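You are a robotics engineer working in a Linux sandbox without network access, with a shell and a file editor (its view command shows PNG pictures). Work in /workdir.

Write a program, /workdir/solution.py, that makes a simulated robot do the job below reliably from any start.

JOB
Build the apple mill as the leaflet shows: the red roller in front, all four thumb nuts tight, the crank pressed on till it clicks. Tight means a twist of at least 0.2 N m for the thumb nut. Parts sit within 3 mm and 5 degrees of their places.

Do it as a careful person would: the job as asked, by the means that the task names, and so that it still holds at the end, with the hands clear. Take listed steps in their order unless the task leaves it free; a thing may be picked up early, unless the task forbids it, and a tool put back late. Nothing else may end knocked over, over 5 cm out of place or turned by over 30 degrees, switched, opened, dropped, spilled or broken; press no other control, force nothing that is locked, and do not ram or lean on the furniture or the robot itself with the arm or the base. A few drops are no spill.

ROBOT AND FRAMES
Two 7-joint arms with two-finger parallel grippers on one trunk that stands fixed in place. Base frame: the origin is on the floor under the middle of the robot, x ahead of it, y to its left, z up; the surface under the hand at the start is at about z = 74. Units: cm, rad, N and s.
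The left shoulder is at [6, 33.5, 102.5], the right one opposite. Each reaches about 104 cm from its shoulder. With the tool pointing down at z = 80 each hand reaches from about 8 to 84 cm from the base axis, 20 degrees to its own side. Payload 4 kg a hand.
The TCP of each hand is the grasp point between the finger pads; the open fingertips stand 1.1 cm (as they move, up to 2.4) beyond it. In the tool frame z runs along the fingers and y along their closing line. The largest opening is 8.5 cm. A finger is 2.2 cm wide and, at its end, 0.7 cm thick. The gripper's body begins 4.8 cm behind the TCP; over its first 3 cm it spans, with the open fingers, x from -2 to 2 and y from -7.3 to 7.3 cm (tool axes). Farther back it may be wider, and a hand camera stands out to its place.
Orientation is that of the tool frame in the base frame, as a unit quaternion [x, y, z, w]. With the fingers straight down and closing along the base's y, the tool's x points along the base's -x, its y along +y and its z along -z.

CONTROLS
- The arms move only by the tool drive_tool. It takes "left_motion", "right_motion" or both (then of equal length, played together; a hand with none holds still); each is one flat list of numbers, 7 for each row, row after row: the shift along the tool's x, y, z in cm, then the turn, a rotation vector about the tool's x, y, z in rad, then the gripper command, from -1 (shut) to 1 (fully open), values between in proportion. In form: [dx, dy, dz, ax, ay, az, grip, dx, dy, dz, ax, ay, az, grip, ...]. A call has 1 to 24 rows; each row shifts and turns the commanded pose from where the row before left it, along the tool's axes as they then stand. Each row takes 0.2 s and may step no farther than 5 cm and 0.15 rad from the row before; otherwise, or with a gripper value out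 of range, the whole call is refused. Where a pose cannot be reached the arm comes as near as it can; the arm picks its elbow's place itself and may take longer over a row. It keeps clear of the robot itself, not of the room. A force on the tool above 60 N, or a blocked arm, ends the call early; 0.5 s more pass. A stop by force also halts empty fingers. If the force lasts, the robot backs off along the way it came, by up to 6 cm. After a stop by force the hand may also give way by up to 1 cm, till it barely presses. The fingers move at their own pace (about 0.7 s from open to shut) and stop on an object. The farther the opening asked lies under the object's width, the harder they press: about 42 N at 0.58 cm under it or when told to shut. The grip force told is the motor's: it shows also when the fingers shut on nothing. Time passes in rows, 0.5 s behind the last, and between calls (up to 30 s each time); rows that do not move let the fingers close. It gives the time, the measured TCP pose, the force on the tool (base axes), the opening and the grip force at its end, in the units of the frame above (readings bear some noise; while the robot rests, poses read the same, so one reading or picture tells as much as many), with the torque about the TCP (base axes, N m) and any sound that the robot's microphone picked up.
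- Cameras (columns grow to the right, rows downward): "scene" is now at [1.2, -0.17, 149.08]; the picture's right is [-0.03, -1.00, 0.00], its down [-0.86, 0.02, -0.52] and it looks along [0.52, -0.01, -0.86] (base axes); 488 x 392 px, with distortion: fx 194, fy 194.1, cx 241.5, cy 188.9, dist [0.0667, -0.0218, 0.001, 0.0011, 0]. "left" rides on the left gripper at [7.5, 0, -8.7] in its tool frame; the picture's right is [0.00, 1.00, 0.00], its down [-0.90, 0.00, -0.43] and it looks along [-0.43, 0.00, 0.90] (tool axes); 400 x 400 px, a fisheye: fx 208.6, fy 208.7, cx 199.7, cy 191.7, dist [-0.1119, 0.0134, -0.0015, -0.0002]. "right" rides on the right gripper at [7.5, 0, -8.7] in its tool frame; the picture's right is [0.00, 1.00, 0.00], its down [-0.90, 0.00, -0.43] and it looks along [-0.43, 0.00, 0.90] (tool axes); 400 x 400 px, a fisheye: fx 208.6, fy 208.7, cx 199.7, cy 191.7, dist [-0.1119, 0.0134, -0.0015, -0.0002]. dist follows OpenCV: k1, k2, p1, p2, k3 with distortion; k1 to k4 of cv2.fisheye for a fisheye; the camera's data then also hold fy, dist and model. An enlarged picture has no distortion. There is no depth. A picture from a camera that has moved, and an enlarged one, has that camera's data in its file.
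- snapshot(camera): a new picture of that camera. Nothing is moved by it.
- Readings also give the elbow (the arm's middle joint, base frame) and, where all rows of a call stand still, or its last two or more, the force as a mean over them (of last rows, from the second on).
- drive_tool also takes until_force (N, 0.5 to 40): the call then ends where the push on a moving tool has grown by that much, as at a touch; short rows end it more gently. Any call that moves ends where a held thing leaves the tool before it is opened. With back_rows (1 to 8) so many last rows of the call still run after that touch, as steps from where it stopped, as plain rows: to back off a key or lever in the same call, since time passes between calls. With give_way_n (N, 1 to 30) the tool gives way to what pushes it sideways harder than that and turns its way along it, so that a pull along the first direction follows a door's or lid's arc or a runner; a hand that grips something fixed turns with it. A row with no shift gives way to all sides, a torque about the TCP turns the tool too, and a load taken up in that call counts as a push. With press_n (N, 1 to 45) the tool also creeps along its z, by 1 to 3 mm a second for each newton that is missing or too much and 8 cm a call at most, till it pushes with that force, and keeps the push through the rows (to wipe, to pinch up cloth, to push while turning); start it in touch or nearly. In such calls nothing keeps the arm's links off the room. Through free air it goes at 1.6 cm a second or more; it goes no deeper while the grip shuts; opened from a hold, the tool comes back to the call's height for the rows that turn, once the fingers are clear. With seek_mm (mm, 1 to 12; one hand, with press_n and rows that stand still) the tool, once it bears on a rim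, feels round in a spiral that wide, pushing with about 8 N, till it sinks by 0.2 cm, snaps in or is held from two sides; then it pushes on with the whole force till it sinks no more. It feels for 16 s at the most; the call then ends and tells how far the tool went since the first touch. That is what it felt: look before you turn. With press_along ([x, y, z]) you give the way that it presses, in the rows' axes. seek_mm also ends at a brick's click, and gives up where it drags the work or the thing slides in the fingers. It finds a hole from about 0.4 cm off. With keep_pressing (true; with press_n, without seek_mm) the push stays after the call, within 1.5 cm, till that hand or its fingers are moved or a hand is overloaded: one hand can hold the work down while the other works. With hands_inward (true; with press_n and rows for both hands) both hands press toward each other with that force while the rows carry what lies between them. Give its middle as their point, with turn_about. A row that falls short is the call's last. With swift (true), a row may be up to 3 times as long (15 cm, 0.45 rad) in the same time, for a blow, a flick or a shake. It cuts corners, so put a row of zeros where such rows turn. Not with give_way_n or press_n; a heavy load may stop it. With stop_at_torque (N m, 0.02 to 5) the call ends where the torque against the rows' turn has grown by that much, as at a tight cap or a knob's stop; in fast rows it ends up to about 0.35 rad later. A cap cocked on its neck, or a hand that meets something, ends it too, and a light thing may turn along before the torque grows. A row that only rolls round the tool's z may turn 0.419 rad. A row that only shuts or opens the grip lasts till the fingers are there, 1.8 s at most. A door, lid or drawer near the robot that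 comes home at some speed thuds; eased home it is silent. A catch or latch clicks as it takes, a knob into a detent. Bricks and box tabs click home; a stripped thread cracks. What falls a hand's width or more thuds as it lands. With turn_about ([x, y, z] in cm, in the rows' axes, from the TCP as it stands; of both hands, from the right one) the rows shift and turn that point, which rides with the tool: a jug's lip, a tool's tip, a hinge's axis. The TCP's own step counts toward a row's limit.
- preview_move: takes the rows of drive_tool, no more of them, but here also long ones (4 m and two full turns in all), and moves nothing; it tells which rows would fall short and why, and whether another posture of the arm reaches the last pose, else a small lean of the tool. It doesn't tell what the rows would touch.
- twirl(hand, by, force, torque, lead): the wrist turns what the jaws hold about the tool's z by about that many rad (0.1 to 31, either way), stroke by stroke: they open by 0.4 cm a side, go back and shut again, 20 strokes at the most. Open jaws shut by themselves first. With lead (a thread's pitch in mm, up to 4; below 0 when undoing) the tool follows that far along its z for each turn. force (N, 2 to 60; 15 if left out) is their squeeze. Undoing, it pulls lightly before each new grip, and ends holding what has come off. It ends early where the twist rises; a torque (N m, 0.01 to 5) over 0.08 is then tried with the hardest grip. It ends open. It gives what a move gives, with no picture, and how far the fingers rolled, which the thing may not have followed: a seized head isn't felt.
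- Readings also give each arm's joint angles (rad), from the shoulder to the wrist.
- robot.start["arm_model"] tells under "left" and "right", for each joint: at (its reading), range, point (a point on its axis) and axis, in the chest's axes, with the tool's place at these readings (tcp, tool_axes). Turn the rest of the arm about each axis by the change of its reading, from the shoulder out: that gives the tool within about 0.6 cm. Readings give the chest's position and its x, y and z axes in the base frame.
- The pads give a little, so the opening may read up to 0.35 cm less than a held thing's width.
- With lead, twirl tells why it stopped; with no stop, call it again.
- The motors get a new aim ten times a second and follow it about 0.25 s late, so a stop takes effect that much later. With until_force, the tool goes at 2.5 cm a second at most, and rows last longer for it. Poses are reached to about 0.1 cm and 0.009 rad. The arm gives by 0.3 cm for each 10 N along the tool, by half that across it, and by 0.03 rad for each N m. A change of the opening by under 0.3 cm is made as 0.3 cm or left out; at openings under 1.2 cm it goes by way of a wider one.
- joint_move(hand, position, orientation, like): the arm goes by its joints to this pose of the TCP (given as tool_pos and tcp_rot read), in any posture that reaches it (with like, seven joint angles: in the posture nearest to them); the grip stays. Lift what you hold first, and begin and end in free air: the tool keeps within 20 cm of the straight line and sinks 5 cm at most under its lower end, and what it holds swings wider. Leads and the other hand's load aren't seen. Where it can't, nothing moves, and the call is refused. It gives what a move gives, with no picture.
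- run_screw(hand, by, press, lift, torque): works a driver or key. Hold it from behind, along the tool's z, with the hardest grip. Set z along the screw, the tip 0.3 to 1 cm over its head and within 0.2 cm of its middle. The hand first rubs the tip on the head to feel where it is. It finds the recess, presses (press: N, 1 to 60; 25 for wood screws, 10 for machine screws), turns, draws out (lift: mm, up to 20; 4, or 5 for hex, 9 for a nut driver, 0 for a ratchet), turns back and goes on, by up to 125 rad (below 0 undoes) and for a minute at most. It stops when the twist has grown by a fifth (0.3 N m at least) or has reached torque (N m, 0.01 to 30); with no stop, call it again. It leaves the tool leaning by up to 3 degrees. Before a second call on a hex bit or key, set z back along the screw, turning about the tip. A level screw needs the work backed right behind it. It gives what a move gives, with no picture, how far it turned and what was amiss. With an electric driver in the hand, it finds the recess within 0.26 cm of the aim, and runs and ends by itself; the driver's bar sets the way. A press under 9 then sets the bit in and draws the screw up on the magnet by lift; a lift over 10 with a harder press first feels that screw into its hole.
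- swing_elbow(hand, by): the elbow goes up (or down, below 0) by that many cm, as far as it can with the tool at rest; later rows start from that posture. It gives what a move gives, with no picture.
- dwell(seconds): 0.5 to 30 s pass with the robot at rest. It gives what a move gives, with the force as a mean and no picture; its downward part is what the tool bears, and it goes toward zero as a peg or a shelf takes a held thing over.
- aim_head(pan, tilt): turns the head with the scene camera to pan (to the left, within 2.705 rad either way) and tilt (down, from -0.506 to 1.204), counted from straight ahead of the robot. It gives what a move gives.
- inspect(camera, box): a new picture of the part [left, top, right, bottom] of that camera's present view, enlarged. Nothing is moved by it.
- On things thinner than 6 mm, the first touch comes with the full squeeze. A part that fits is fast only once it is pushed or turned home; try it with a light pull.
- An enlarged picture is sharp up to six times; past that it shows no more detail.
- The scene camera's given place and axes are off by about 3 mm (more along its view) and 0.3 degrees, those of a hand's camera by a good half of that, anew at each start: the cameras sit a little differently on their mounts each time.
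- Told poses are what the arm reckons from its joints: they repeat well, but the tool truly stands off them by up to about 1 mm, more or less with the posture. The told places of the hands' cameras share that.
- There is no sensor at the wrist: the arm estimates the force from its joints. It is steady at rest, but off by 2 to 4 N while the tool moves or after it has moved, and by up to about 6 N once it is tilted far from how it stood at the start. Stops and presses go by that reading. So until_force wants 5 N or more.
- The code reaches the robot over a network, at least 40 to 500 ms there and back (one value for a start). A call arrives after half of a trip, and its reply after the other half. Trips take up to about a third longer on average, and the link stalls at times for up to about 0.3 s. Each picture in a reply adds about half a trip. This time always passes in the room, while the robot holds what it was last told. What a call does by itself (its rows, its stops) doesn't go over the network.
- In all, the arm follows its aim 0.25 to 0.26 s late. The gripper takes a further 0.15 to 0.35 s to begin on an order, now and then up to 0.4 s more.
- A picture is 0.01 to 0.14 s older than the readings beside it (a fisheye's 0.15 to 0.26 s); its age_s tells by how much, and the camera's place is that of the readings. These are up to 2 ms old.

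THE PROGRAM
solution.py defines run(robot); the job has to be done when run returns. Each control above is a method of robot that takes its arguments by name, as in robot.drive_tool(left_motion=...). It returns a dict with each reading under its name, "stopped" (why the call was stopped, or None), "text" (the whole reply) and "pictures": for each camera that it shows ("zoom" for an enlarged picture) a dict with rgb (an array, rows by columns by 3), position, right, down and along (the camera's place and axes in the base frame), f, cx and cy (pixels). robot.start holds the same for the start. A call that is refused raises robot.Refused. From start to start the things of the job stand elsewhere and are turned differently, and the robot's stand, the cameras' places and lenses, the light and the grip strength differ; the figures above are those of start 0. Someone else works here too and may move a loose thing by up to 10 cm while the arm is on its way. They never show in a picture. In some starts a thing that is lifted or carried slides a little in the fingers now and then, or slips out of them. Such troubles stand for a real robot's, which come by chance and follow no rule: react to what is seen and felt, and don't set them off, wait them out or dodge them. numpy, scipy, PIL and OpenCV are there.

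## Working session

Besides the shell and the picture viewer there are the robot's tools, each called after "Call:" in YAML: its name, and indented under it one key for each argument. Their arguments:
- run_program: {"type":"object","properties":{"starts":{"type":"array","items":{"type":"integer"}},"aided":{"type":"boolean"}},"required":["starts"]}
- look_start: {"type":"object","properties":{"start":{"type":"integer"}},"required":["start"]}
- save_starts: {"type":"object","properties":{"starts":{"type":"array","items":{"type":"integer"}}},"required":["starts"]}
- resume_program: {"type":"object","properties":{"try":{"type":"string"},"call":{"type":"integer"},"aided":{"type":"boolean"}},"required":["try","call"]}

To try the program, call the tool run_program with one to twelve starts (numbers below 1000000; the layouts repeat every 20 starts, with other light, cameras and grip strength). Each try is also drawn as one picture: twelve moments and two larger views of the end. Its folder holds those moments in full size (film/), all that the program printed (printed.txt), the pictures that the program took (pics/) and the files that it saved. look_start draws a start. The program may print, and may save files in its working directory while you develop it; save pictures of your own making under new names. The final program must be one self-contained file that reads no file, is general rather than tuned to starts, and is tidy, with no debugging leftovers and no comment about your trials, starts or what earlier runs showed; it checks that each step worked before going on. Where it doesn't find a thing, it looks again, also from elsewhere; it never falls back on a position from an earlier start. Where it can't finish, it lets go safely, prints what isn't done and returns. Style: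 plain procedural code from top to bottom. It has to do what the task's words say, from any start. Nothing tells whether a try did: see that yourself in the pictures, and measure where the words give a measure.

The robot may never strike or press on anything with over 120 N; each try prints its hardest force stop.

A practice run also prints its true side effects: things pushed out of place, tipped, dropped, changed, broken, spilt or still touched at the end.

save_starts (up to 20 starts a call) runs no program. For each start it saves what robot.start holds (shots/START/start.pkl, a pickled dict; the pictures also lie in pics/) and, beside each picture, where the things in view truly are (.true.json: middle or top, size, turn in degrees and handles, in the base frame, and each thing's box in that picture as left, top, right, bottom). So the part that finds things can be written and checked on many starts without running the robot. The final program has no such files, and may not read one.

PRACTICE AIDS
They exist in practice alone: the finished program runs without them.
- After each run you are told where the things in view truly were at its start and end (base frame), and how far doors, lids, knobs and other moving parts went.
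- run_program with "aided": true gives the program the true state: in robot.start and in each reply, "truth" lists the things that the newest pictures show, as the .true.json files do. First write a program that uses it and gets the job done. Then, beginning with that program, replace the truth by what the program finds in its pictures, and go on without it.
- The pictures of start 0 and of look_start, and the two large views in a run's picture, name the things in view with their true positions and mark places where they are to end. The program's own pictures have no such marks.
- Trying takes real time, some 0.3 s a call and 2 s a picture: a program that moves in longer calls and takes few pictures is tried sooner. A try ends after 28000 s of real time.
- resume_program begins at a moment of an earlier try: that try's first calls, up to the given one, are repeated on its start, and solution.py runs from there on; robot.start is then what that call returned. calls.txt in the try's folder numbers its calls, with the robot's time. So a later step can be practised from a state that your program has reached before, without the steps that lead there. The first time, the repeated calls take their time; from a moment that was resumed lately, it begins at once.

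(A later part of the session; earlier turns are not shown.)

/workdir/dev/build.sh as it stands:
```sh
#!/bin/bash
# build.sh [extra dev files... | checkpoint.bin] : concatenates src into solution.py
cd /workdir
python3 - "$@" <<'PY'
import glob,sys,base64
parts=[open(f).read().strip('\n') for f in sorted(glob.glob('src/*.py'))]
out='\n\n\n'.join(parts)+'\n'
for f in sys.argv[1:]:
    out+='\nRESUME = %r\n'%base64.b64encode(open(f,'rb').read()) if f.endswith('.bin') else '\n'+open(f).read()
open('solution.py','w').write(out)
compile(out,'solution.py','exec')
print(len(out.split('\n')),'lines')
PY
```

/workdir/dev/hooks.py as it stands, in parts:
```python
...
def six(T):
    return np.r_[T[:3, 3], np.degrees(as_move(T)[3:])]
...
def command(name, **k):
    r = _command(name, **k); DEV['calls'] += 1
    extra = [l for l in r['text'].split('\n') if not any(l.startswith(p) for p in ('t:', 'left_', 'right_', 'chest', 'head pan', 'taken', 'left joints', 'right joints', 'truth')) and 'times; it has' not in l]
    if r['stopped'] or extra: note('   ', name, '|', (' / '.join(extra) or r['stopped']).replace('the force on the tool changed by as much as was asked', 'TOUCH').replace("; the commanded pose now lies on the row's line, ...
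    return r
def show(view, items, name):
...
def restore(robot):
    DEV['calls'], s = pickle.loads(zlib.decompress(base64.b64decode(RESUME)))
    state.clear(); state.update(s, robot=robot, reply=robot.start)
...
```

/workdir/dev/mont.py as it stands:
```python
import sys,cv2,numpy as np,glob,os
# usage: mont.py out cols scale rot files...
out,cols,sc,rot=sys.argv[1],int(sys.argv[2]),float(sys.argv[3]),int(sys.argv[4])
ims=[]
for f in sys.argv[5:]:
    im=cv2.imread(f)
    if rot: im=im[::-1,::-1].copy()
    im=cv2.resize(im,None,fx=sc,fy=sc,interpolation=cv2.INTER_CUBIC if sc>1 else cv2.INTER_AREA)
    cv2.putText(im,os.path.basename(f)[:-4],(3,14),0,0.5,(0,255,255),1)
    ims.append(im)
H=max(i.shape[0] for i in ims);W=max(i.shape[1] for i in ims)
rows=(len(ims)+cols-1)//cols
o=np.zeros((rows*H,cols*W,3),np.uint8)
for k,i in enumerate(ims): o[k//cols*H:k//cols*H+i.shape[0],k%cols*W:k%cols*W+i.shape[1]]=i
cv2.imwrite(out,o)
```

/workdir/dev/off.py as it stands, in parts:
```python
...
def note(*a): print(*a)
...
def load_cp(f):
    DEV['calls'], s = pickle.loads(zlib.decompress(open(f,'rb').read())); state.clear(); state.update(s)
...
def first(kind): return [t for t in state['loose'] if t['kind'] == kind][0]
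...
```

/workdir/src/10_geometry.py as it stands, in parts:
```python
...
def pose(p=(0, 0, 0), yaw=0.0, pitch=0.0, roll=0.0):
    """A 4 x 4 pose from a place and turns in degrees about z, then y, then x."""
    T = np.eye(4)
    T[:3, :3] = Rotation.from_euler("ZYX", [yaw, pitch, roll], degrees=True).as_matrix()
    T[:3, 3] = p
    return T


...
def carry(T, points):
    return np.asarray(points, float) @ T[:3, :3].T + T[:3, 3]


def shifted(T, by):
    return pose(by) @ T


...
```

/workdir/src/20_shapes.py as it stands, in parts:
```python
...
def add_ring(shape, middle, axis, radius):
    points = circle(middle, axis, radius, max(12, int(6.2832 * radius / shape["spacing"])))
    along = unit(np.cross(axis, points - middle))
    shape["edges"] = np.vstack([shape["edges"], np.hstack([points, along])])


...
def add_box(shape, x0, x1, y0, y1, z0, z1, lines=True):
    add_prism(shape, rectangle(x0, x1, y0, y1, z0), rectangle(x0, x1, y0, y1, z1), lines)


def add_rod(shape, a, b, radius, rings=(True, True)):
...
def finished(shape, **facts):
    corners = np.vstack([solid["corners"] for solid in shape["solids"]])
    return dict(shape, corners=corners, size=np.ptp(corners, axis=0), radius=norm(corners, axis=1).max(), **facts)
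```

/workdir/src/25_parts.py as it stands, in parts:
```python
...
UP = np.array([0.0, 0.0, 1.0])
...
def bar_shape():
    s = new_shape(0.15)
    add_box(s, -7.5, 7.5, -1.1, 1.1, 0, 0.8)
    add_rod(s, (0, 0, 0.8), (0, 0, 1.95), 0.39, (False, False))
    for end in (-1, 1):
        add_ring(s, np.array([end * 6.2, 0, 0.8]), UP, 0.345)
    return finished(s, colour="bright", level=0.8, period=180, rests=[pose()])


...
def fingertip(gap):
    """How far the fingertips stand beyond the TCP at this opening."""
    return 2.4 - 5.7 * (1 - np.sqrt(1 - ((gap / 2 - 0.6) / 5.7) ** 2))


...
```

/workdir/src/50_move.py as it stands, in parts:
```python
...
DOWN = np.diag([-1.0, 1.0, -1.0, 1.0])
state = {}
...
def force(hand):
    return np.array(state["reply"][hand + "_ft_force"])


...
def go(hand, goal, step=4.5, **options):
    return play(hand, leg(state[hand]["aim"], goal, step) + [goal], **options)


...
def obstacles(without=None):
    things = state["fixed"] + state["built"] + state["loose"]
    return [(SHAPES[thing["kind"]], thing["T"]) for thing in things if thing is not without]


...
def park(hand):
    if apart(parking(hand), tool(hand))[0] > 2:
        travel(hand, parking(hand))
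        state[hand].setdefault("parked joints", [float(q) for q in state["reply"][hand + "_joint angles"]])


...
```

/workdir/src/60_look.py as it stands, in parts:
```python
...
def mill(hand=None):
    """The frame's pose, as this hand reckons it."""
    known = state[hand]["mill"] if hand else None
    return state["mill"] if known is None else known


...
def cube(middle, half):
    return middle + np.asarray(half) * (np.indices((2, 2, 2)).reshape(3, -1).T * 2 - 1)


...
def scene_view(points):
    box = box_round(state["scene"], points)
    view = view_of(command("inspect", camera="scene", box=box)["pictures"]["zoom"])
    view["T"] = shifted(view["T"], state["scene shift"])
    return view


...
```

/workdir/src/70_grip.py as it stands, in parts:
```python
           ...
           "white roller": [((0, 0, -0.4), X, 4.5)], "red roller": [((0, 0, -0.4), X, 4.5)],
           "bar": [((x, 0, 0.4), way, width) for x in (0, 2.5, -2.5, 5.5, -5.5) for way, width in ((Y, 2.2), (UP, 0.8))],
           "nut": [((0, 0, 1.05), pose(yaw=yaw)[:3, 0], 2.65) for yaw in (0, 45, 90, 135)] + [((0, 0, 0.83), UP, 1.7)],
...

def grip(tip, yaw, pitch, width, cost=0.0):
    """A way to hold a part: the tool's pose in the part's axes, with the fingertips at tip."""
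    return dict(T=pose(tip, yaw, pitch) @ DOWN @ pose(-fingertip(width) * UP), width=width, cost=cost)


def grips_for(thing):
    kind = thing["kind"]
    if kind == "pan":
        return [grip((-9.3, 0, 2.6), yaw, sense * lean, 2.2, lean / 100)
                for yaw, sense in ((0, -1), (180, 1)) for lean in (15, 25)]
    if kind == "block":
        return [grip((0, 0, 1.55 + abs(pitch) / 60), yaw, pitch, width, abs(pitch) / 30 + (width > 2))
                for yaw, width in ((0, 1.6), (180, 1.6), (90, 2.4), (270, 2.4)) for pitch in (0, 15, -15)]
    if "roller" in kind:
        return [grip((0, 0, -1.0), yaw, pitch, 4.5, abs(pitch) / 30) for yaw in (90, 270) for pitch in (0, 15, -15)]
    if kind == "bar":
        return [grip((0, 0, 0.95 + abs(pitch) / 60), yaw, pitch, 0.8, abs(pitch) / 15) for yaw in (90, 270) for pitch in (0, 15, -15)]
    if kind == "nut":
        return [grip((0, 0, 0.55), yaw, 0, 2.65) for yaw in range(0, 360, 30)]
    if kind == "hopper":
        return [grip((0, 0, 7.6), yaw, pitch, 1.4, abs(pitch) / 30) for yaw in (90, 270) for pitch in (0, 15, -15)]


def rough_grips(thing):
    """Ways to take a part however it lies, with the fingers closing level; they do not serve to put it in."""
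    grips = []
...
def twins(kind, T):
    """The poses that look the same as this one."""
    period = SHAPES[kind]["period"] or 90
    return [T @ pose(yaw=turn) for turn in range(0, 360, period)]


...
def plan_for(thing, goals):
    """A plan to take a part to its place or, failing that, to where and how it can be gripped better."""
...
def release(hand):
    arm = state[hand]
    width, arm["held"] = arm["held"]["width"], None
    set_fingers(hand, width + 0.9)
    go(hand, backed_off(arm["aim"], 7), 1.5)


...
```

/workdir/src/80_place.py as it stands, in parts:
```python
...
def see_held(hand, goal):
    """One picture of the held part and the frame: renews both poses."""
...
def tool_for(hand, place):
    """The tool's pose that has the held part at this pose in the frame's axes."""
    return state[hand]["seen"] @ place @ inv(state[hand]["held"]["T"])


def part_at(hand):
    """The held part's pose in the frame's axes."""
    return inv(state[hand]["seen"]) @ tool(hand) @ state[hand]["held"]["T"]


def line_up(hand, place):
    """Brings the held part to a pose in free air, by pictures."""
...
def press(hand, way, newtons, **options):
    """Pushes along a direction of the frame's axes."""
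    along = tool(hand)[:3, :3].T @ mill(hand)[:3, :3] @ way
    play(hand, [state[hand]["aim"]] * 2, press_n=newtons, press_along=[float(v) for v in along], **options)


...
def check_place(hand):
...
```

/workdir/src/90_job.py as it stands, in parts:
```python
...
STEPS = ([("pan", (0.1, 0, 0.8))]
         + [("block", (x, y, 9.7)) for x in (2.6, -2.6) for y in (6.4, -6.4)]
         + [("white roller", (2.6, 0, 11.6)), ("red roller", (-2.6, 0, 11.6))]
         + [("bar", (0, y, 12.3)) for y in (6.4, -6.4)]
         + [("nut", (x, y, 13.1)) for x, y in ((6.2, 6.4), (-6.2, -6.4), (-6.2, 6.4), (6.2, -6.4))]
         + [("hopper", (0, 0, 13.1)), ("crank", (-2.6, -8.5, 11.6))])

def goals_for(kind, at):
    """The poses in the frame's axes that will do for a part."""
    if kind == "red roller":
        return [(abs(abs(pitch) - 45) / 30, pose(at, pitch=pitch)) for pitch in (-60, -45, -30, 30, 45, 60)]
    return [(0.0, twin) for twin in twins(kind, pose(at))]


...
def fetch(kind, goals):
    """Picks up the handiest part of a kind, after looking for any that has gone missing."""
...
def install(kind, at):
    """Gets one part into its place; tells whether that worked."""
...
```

Call:
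resume_program:
  try: "016_start7"
  call: 246

```text
start 7: the program ran to its end; ended at 756 s after 47 calls; force stops 0; side effects: none; picture: runs/018_start7/film.png
truly, at the start (base frame, cm): pulp pan middle [53.6, 37.0, 76.5], turned 146.0 degrees; bearing block middle [58.9, 14.1, 75.3], turned -162.0 degrees; bearing block middle [28.6, 7.8, 75.3], turned 127.0 degrees; bearing block middle [35.9, -1.4, 75.3], turned -107.0 degrees; bearing block middle [36.4, -11.8, 75.3], turned -155.0 degrees; drive roller middle [44.1, 14.2, 77.1], turned -180.0 degrees; idle roller middle [51.9, 15.5, 77.1], turned 0.0 degrees; clamp bar middle [59.8, -15.3, 75.0], turned -15.0 degrees; clamp bar middle [62.0, -28.0, 75.0], turned -104.0 degrees; apple hopper middle [56.2, -45.4, 78.8], turned -115.0 degrees; thumb nut middle [28.7, -20.9, 74.8], turned -106.0 degrees; thumb nut middle [39.7, -35.3, 74.8], turned -60.0 degrees; thumb nut middle [44.1, -22.5, 74.8], turned 34.0 degrees; thumb nut middle [33.1, -29.8, 74.8], turned -75.0 degrees; mill crank middle [27.7, -34.6, 77.0], turned -92.0 degrees; mill leaflet middle [75.1, 17.8, 87.3], turned -94.0 degrees
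truly, at the end (base frame, cm): pulp pan middle [46.8, -7.0, 77.3], turned -90.0 degrees; bearing block middle [46.4, -13.4, 85.0], turned -90.0 degrees; drive roller middle [46.4, -8.4, 85.6], turned 0.0 degrees; idle roller middle [51.5, -7.0, 85.6], turned 0.0 degrees; clamp bar middle [49.0, -13.5, 87.4], turned -90.0 degrees; clamp bar middle [49.1, -0.5, 87.4], turned -90.0 degrees; apple hopper middle [56.2, -45.4, 78.8], turned -115.0 degrees; thumb nut middle [28.7, -20.9, 74.8], turned -106.0 degrees; thumb nut middle [42.8, -13.4, 88.2], turned 33.0 degrees; thumb nut middle [44.1, -22.5, 74.8], turned 34.0 degrees; thumb nut middle [33.1, -29.8, 74.8], turned -75.0 degrees; mill crank middle [27.7, -34.6, 77.0], turned -92.0 degrees
[246|431] plan nut right  [  0.     0.     2.9  155.88  90.     0.  ] 5.05 -3.4
[249|442] look nut [0.67 0.66 0.34 0.16] [-0.1  -0.    0.07 -0.   -0.    0.  ]
[252|450] gripped 2.59 2.65 [ 0.06  0.02 -0.02  0.04  0.16  0.1 ]
[256|455] held 0.81 147 [ 0.06  0.02  0.01 -0.16  0.44 -0.01] frame 0.76 97 [-0.    0.01 -0.  ] 0.0
[256|455] off [ 0.08  0.05 -0.03  0.21 -0.43  0.11]
[259|459]     drive_tool | stopped in row 8 (right hand): TOUCH
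[259|459] down [-0.06 -0.05  0.88 -0.33  0.05  0.12] [0.5 0.3 0.4]
[260|527]     twirl | fingers rolled: 16.93 / strokes: 6
[260|527] twirled [ -0.06  -0.02   0.76   0.8    1.08 110.45] [-0.7 -0.5 -1.8] 3.81 [0.01, -0.08, 0.03]
[262|528] nut 0.7956030368804932 [  0.03   0.     0.5    0.84   0.6  110.46]
[263|589]     twirl | fingers rolled: 12.566 / strokes: 5
[263|589] twirled [ -0.     0.05   0.64   1.43   0.51 109.99] [-1.   0.3 -0.2] 3.81 [-0.13, -0.23, -0.17]
[265|590] nut 0.8328295946121216 [  0.01   0.01   0.31   1.06   0.28 110.  ]
[266|660]     twirl | fingers rolled: 12.147 / strokes: 6 / stopped: the twist at the wrist rose to the torque asked for
[266|660] twirled [  0.03   0.07   0.41   1.06  -0.66 155.6 ] [-1.1 -1.  -0.8] 3.81 [0.18, -0.19, -0.08]
[268|661] nut 0.9023704528808594 [ -0.01   0.08   0.11   0.85  -0.56 155.6 ]
[269|663] side 90 58 0.0 1.5
[276|685]     twirl | fingers rolled: 0.017 / strokes: 2 / stopped: the twist at the wrist rose to the torque asked for
[276|685] twirled [  0.09   0.09   0.35   0.53  -0.43 147.28] [-0.8  0.5  0.8] 3.81 [-0.04, -0.21, -0.25]
[278|686] nut 0.8509482741355896 [  0.02   0.06   0.07   0.52  -0.45 147.29]
[279|698]     twirl | fingers rolled: 0.017 / strokes: 2 / stopped: the twist at the wrist rose to the torque asked for
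[279|698] twirled [  0.12   0.06   0.35   0.12  -0.34 137.24] [-0.4  1.1  0.4] 3.81 [0.03, -0.09, 0.0]
[281|699] nut 0.8360380530357361 [  0.04   0.05   0.08   0.28  -0.41 137.24]
[282|736]     twirl | fingers rolled: 6.004 / strokes: 3
[282|736] twirled [ -0.05  -0.     0.39   0.23   0.14 154.76] [ 0.6  1.2 -0.1] 3.81 [-0.17, 0.04, 0.11]
[284|736] nut 0.9029325842857361 [  0.     0.05   0.1    0.23   0.39 154.77]
[285|738] side 90 58 0.0 1.5
```

```bash
cd /workdir/runs/018_start7 && python3 ../../dev/mont.py /tmp/a.jpg 3 0.9 0 side1_raw.png *side1.jpg side2_raw.png 278*.jpg 281*.jpg 284*.jpg
```

```text
(no output)
```

View /tmp/a.jpg

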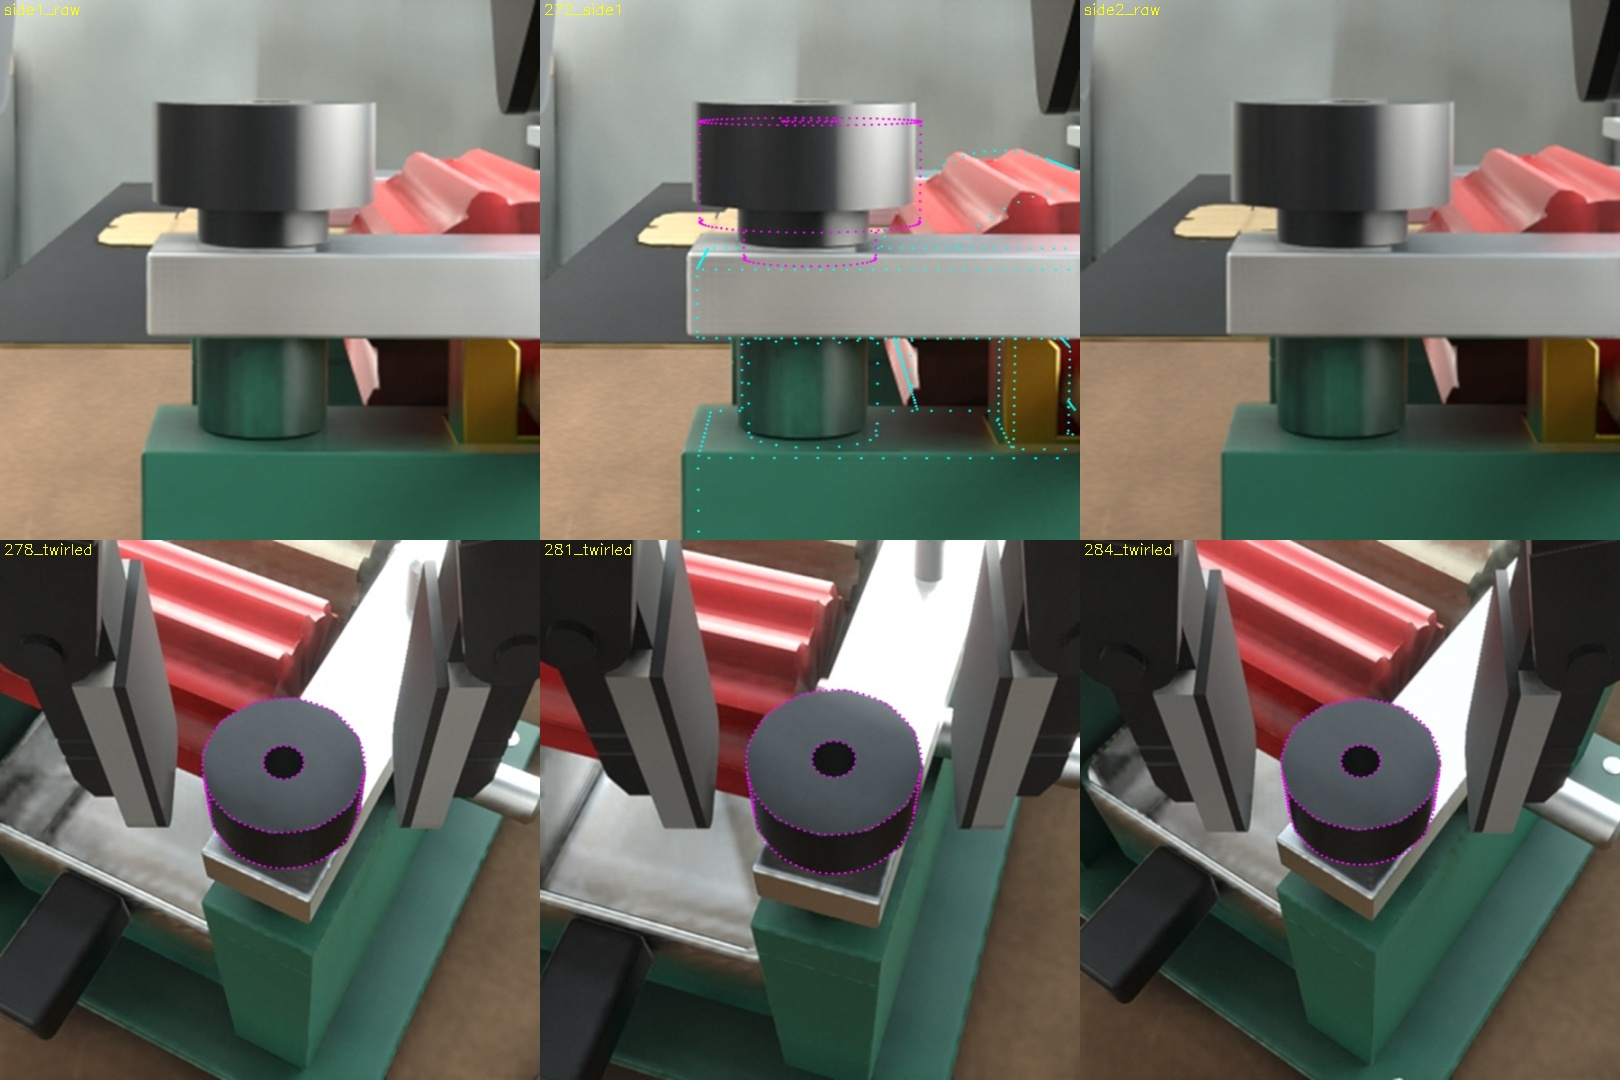

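```bash
cd /workdir/runs && for r in 007_start0 007_start1 007_start2 007_start5 007_start9 016_start1 016_start7 017_start7 018_start7; do echo $r $(ls -l --time-style=+%T $r/pics/*.png | awk '{print $6}' | sort | sed -n '1p;$p') $(ls -l --time-style=+%T $r/film.png $r/solution.py| awk '{print $6}'); done; ls -l --time-style=+%T 018_start7/*.jpg 018_start7/pics/*.png | awk '{print $6,$7}'; nproc; free -g; ps aux --sort=-%cpu | head -5
```

```text
007_start0 00:00:00 00:00:00 00:00:00 03:47:29
007_start1 00:00:00 00:00:00 00:00:00 03:47:30
007_start2 00:00:00 00:00:00 00:00:00 03:47:19
007_start5 00:00:00 00:00:00 00:00:00 03:47:06
007_start9 00:00:00 00:00:00 00:00:00 03:47:07
016_start1 00:00:00 00:00:00 00:00:00 06:04:14
016_start7 00:00:00 00:00:00 00:00:00 06:04:14
017_start7 00:00:00 00:00:00 00:00:00 06:12:24
018_start7 00:00:00 00:00:00 00:00:00 06:24:29
06:24:42 018_start7/249_looknut.jpg
06:24:54 018_start7/256_heldnut.jpg
06:26:09 018_start7/262_twirled.jpg
06:27:14 018_start7/265_twirled.jpg
06:28:34 018_start7/268_twirled.jpg
06:28:38 018_start7/272_side1.jpg
06:28:56 018_start7/278_twirled.jpg
06:29:12 018_start7/281_twirled.jpg
06:29:58 018_start7/284_twirled.jpg
06:30:02 018_start7/288_side2.jpg
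00:00:00 018_start7/pics/285_zoom.png
00:00:00 018_start7/pics/288_zoom.png
00:00:00 018_start7/pics/296_zoom.png
00:00:00 018_start7/pics/303_zoom.png
00:00:00 018_start7/pics/307_zoom.png
00:00:00 018_start7/pics/311_zoom.png
00:00:00 018_start7/pics/315_zoom.png
00:00:00 018_start7/pics/321_zoom.png
00:00:00 018_start7/pics/325_zoom.png
00:00:00 018_start7/pics/329_zoom.png
00:00:00 018_start7/pics/333_zoom.png
2
               total        used        free      shared  buff/cache   available
Mem:               3           0           3           0           0           3
Swap:              0           0           0
USER       PID %CPU %MEM    VSZ   RSS TTY      STAT START   TIME COMMAND
root         1  0.1  0.3  65048 13280 ?        S<Ll 03:13   0:23 /process_api --firecracker-init --addr 0.0.0.0:2024 --max-ws-buffer-size 32768 --block-local-connections --log-vsock-port 5002 --control-vsock-port 5001 --listen-vsock-port 2024 --tcp-readiness-only --auth-required
root      3559  0.0  0.0      0     0 ?        I    06:32   0:00 [kdamond.0]
root      2926  0.0  0.0      0     0 ?        I    05:44   0:00 [kworker/1:0-cgroup_pidlist_destroy]
```

```bash
cd /workdir && cat > dev/ed.py <<'E'
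def sub(p, a, b):
    p='/workdir/src/'+[f for f in __import__('os').listdir('/workdir/src') if f.startswith(p)][0]
    s=open(p).read(); assert s.count(a)==1, (p, a, s.count(a)); open(p,'w').write(s.replace(a,b))
E
python3 - <<'E'
exec(open('/workdir/dev/ed.py').read())
sub('25', """    add_box(s, -7.5, 7.5, -1.1, 1.1, 0, 0.8)
    add_rod(s, (0, 0, 0.8), (0, 0, 1.95), 0.39, (False, False))
    for end in (-1, 1):
        add_ring(s, np.array([end * 6.2, 0, 0.8]), UP, 0.345)
    return finished(s, colour="bright", level=0.8,""", """    add_box(s, -7.5, 7.5, -1.1, 1.1, 0, 1.0)
    add_rod(s, (0, 0, 1.0), (0, 0, 2.05), 0.39, (False, False))
    for end in (-1, 1):
        add_ring(s, np.array([end * 6.2, 0, 1.0]), UP, 0.345)
    return finished(s, colour="bright", level=1.0,""")
sub('70', "grip((0, 0, 0.95 + abs(pitch) / 60), yaw, pitch, 0.8", "grip((0, 0, 1.12 + abs(pitch) / 55), yaw, pitch, 0.8")
sub('70', """((x, 0, 0.4), way, width) for x in (0, 2.5, -2.5, 5.5, -5.5) for way, width in ((Y, 2.2), (UP, 0.8))""", """((x, 0, 0.5), way, width) for x in (0, 2.5, -2.5, 5.5, -5.5) for way, width in ((Y, 2.2), (UP, 1.0))""")
sub('70', """def grip(tip, yaw, pitch, width, cost=0.0):
    \"\"\"A way to hold a part: the tool's pose in the part's axes, with the fingertips at tip.\"\"\"
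    return dict(T=pose(tip, yaw, pitch) @ DOWN @ pose(-fingertip(width) * UP), width=width, cost=cost)
""", """def grip(tip, yaw, pitch, width, cost=0.0, roll=0.0):
    \"\"\"A way to hold a part: the tool's pose in the part's axes, with the fingertips at tip.\"\"\"
    T = pose(tip, roll=roll) @ pose(yaw=yaw, pitch=pitch) @ DOWN @ pose(-fingertip(width) * UP)
    return dict(T=T, width=width, cost=cost)
""")
sub('70', """        return [grip((0, 0, 7.6), yaw, pitch, 1.4, abs(pitch) / 30) for yaw in (90, 270) for pitch in (0, 15, -15)]
""", """        return [grip((0, 0, 7.6), yaw, pitch, 1.4, abs(pitch) / 30) for yaw in (90, 270) for pitch in (0, 15, -15)]
    return ([grip((0.8 * np.sin(np.radians(lean)), -1.45 + 0.8 * np.cos(np.radians(lean)), 0), yaw, sense * lean, 2.6,
                  abs(lean - 40) / 30, 90) for yaw, sense in ((0, -1), (180, 1)) for lean in (30, 40, 50)]
            + [grip((0, -2.0, -0.7 * np.cos(np.radians(roll))), yaw, 0, 2.6, 0, roll) for yaw in (90, 270) for roll in (0, 180)])
""")
sub('90', """("nut", (x, y, 13.1))""", """("nut", (x, y, 13.3))""")
sub('90', """("hopper", (0, 0, 13.1))""", """("hopper", (0, 0, 13.3))""")
sub('90', """    return [(0.0, twin) for twin in twins(kind, pose(at))]
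""", """    if kind == "crank":
        return [(abs(swing) / 30, pose(at, pitch=90 + swing)) for swing in range(-90, 91, 15)]
    return [(0.0, twin) for twin in twins(kind, pose(at))]
""")
E
cat > dev/r3.py <<'E'
def run(robot):
    restore(robot)
    note(install(*STEPS[13]))
    kind, at = STEPS[14]
    fetch(kind, [(0, pose(at, pitch=60))])
    hand = state['busy']; place = state[hand]['held']['goal']
    line_up(hand, shifted(place, -2.9 * Y))
    def log(n): note(n, six(inv(pose(at)) @ part_at(hand) @ inv(place) @ pose(at)), force(hand))
    go(hand, tool_for(hand, shifted(place, 0.5 * Y)), 0.2, until_force=7.0); log('touch')
    see_held(hand, mill(hand) @ place)
    press(hand, Y, 10.0, seek_mm=3.0); log('seek')
    for n in (15, 25, 35, 45):
        press(hand, Y, n); log('press %d' % n)
        if 'click' in state['reply']['text']: break
    see_held(hand, mill(hand) @ place); log('seen')
    go(hand, shifted(state[hand]['aim'], -1.5 * Y), 0.1, until_force=7.0); log('pull')
    see_held(hand, mill(hand) @ place); log('seen')
    release(hand)
    command('dwell', seconds=3.0)
    state['built'].append(dict(kind=kind, T=mill(hand) @ place))
    check_place(hand)
    park(hand)
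    v = scene_view(cube(carry(mill(), (0, -4, 10)), (12, 14, 10))); show(v, obstacles(), 'end')
E
dev/build.sh dev/hooks.py dev/r3.py runs/016_start7/cp_246_bar.bin; cat > dev/t8.py <<'E'
exec(open('/workdir/dev/off.py').read())
load_cp('/workdir/runs/016_start7/cp_246_bar.bin')
th=first('crank'); print(six(th['T']))
for g in grips_for(th): print(six(g['T']), g['T'][:3,2], g['T'][:3,1], (th['T']@g['T'])[:3,2])
p=plan_for(th,[(0, pose(STEPS[14][1], pitch=60))]); print(p)
p=plan_for(th,goals_for(*STEPS[14])); print(p)
print(plan_for(first('hopper'),goals_for(*STEPS[13])))
E
python3 dev/t8.py
```

```text
1519 lines
[ 27.78 -31.31  73.93 -68.61  70.32 -70.32]
[ -0.78  -2.8    0.    29.58 110.4  110.4 ] [ 0.5   0.87 -0.  ] [0. 0. 1.] [-0.01 -0.5  -0.87]
[ -1.    -2.64   0.    37.89 104.09 104.09] [ 0.64  0.77 -0.  ] [0. 0. 1.] [-0.02 -0.64 -0.77]
[-1.19 -2.45  0.   45.48 97.52 97.52] [ 0.77  0.64 -0.  ] [0. 0. 1.] [-0.02 -0.77 -0.64]
[ -0.78  -2.8    0.   -87.75  23.51 -23.51] [ 0.5   0.87 -0.  ] [-0. -0. -1.] [-0.01 -0.5  -0.87]
[ -1.    -2.64   0.   -85.99  31.3  -31.3 ] [ 0.64  0.77 -0.  ] [-0. -0. -1.] [-0.02 -0.64 -0.77]
[ -1.19  -2.45   0.   -83.72  39.04 -39.04] [ 0.77  0.64 -0.  ] [-0. -0. -1.] [-0.02 -0.77 -0.64]
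[   0.     -2.      1.66  127.28 -127.28   -0.  ] [ 0.  0. -1.] [-1.  0.  0.] [-1.    0.02 -0.  ]
[ 0.   -2.   -1.66 -0.    0.   90.  ] [0. 0. 1.] [-1. -0.  0.] [ 1.   -0.02  0.  ]
[  0.    -2.     1.66 127.28 127.28   0.  ] [ 0.  0. -1.] [ 1. -0.  0.] [-1.    0.02 -0.  ]
[  0.    -2.    -1.66  -0.    -0.   -90.  ] [0. 0. 1.] [ 1.  0. -0.] [ 1.   -0.02  0.  ]
{'T': array([[-0.77,  0.  ,  0.64, -1.  ],
       [ 0.64,  0.  ,  0.77, -2.64],
       [-0.  ,  1.  , -0.  ,  0.  ],
       [ 0.  ,  0.  ,  0.  ,  1.  ]]), 'width': 2.6, 'cost': np.float64(-2.047842691351943), 'hand': 'right', 'wide': np.float64(4.2), 'goal': array([[ 0.5 ,  0.  ,  0.87, -2.6 ],
       [ 0.  ,  1.  ,  0.  , -8.5 ],
       [-0.87,  0.  ,  0.5 , 11.6 ],
       [ 0.  ,  0.  ,  0.  ,  1.  ]]), 'aside': False}
{'T': array([[-0.77,  0.  ,  0.64, -1.  ],
       [ 0.64,  0.  ,  0.77, -2.64],
       [-0.  ,  1.  , -0.  ,  0.  ],
       [ 0.  ,  0.  ,  0.  ,  1.  ]]), 'width': 2.6, 'cost': np.float64(-2.5494930207041313), 'hand': 'right', 'wide': np.float64(4.2), 'goal': array([[ 0. ,  0. ,  1. , -2.6],
       [ 0. ,  1. ,  0. , -8.5],
       [-1. ,  0. ,  0. , 11.6],
       [ 0. ,  0. ,  0. ,  1. ]]), 'aside': False}
{'T': array([[-0., -1.,  0.,  0.],
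       [-1.,  0.,  0.,  0.],
       [ 0.,  0., -1., 10.],
       [ 0.,  0.,  0.,  1.]]), 'width': 1.4, 'cost': np.float64(-4.147214022171546), 'hand': 'right', 'wide': np.float64(3.8), 'goal': array([[-1. , -0. ,  0. ,  0. ],
       [ 0. , -1. ,  0. ,  0. ],
       [ 0. ,  0. ,  1. , 13.3],
       [ 0. ,  0. ,  0. ,  1. ]]), 'aside': False}
```

```bash
cd /workdir && sed -i 's/-1.45 + 0.8 \* np.cos/-1.6 + 0.8 * np.cos/' src/70_grip.py && dev/build.sh dev/hooks.py dev/r3.py runs/016_start7/cp_246_bar.bin
```

```text
1519 lines
```

Call:
resume_program:
  try: "016_start7"
  call: 246

```text
start 7: the program ran to its end; ended at 544 s after 56 calls; force stops 0; side effects: none; picture: runs/019_start7/film.png
truly, at the start (base frame, cm): pulp pan middle [53.6, 37.0, 76.5], turned 146.0 degrees; bearing block middle [58.9, 14.1, 75.3], turned -162.0 degrees; bearing block middle [28.6, 7.8, 75.3], turned 127.0 degrees; bearing block middle [35.9, -1.4, 75.3], turned -107.0 degrees; bearing block middle [36.4, -11.8, 75.3], turned -155.0 degrees; drive roller middle [44.1, 14.2, 77.1], turned -180.0 degrees; idle roller middle [51.9, 15.5, 77.1], turned 0.0 degrees; clamp bar middle [59.8, -15.3, 75.0], turned -15.0 degrees; clamp bar middle [62.0, -28.0, 75.0], turned -104.0 degrees; apple hopper middle [56.2, -45.4, 78.8], turned -115.0 degrees; thumb nut middle [28.7, -20.9, 74.8], turned -106.0 degrees; thumb nut middle [39.7, -35.3, 74.8], turned -60.0 degrees; thumb nut middle [44.1, -22.5, 74.8], turned 34.0 degrees; thumb nut middle [33.1, -29.8, 74.8], turned -75.0 degrees; mill crank middle [27.7, -34.6, 77.0], turned -92.0 degrees; mill leaflet middle [75.1, 17.8, 87.3], turned -94.0 degrees
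truly, at the end (base frame, cm): pulp pan middle [46.8, -7.0, 77.3], turned -90.0 degrees; drive roller middle [46.3, -8.0, 85.6], turned 0.0 degrees; idle roller middle [51.5, -7.0, 85.6], turned 0.0 degrees; clamp bar middle [49.1, -13.3, 87.4], turned -90.0 degrees; clamp bar middle [49.1, -0.5, 87.4], turned -90.0 degrees; apple hopper middle [49.1, -6.8, 92.1], turned -91.0 degrees; thumb nut middle [28.7, -20.9, 74.8], turned -106.0 degrees; thumb nut middle [39.7, -35.3, 74.8], turned -60.0 degrees; thumb nut middle [44.1, -22.5, 74.8], turned 34.0 degrees; thumb nut middle [33.1, -29.8, 74.8], turned -75.0 degrees; mill crank middle [46.6, -18.8, 82.2], turned 0.0 degrees
[246|431] plan hopper right  [   0.      0.     10.    127.28 -127.28   -0.  ] 3.8 -4.1
[249|438] look hopper [0.46 0.45] [-0.29  0.09  0.06  0.01  0.    0.23]
[252|445] gripped 1.61 1.4 [ 0.04  0.06  0.01  0.09  0.04 -0.21]
[256|451] held 0.87 440 [ 0.03 -0.06 -0.   -0.    0.64 -0.03] frame 0.91 88 [-0.01 -0.01 -0.  ] -0.01
[256|451] off [ 0.06 -0.13  0.01 -0.53  0.18  0.34]
[259|457] down [-0.04  0.02  0.01 -0.36  0.03 -0.23] [-1.  -0.7  2.9]
[263|461] placed hopper 0.83 572 [-0.02  0.03  0.15 -0.59  0.05 -0.21]
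[263|461] True
[263|461] plan crank right  [ -1.    -2.79   0.    37.89 104.09 104.09] 4.2 -2.3
[266|467] look crank [0.62 0.62 0.25 0.2 ] [-0.01 -0.09  0.07 -0.01  0.   -0.18]
[269|474] gripped 2.59 2.6 [-0.05  0.    0.04  0.29 -0.19  0.03]
[275|490] held 0.73 298 [-0.    0.03 -0.01  0.23  0.15  0.3 ] frame 0.73 322 [-0.1   0.08  0.01] 0.02
[275|490] off [ 0.08 -0.12  0.07 -0.36  0.2   0.08]
[278|492] held 0.74 298 [ 0.    0.03 -0.01  0.26  0.15  0.26] frame 0.74 315 [-0.11  0.09  0.01] 0.02
[278|492] off [ 0.04 -0.03 -0.02 -0.4   0.19  0.08]
[280|497]     drive_tool | stopped in row 17 (right hand): TOUCH
[280|497] touch [ 0.03 -0.38 -0.1  -0.12  0.24  0.05] [-1.4 -1.6 -4. ]
[282|498] held 0.73 298 [-0.01  0.03 -0.01  0.21  0.32  0.33] frame 0.69 329 [-0.12  0.06 -0.  ] 0.04
[283|515]     drive_tool | the right tool went since the first touch: [-0.09, 0.04, 0.37]
[283|515] seek [-0.04 -0.32  0.25 -1.05 -0.07 -0.13] [ 4.  -8.1 -6.8]
[284|516] press 15 [-0.01 -0.32  0.31 -1.18 -0.03 -0.06] [  2.6 -14.8  -6.3]
[285|517] press 25 [ 0.06 -0.3   0.3  -1.41 -0.14 -0.34] [ -0.2 -22.1  -5.8]
[286|518]     drive_tool | heard: snap
[286|518] press 35 [ 0.07 -0.19  0.11 -1.99 -0.34 -0.87] [ -1.3 -30.2  -1.6]
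[287|519] press 45 [ 0.12 -0.1  -0.19 -2.96 -0.2  -1.43] [ -3.3 -34.3   3.6]
[289|520] held 0.69 291 [-0.27  0.02 -0.02 -0.    3.78  0.44] frame 0.62 305 [-0.11  0.07  0.  ] 0.04
[289|520] seen [ 0.13 -0.24 -0.19  0.16 -0.24  0.1 ] [ -3.3 -34.2   3.8]
[290|524]     drive_tool | stopped in row 15 (right hand): TOUCH
[290|524] pull [ 0.06 -0.19  0.08  1.15 -0.36  0.86] [-0.7 -2.3 -3. ]
[292|525] held 0.69 296 [-0.24  0.02 -0.02  0.11  1.28  0.27] frame 0.64 279 [-0.11  0.08  0.  ] 0.03
[292|525] seen [ 0.1  -0.23 -0.01 -1.11 -0.43 -0.21] [-0.7 -1.9 -3.5]
[297|532] placed crank 0.37 379 [ 0.09 -0.19 -0.11  0.28 -0.63 -0.5 ]
```

```bash
cd /workdir/runs/019_start7 && python3 ../../dev/mont.py /tmp/a.jpg 4 0.75 0 *.jpg
```

```text
(no output)
```

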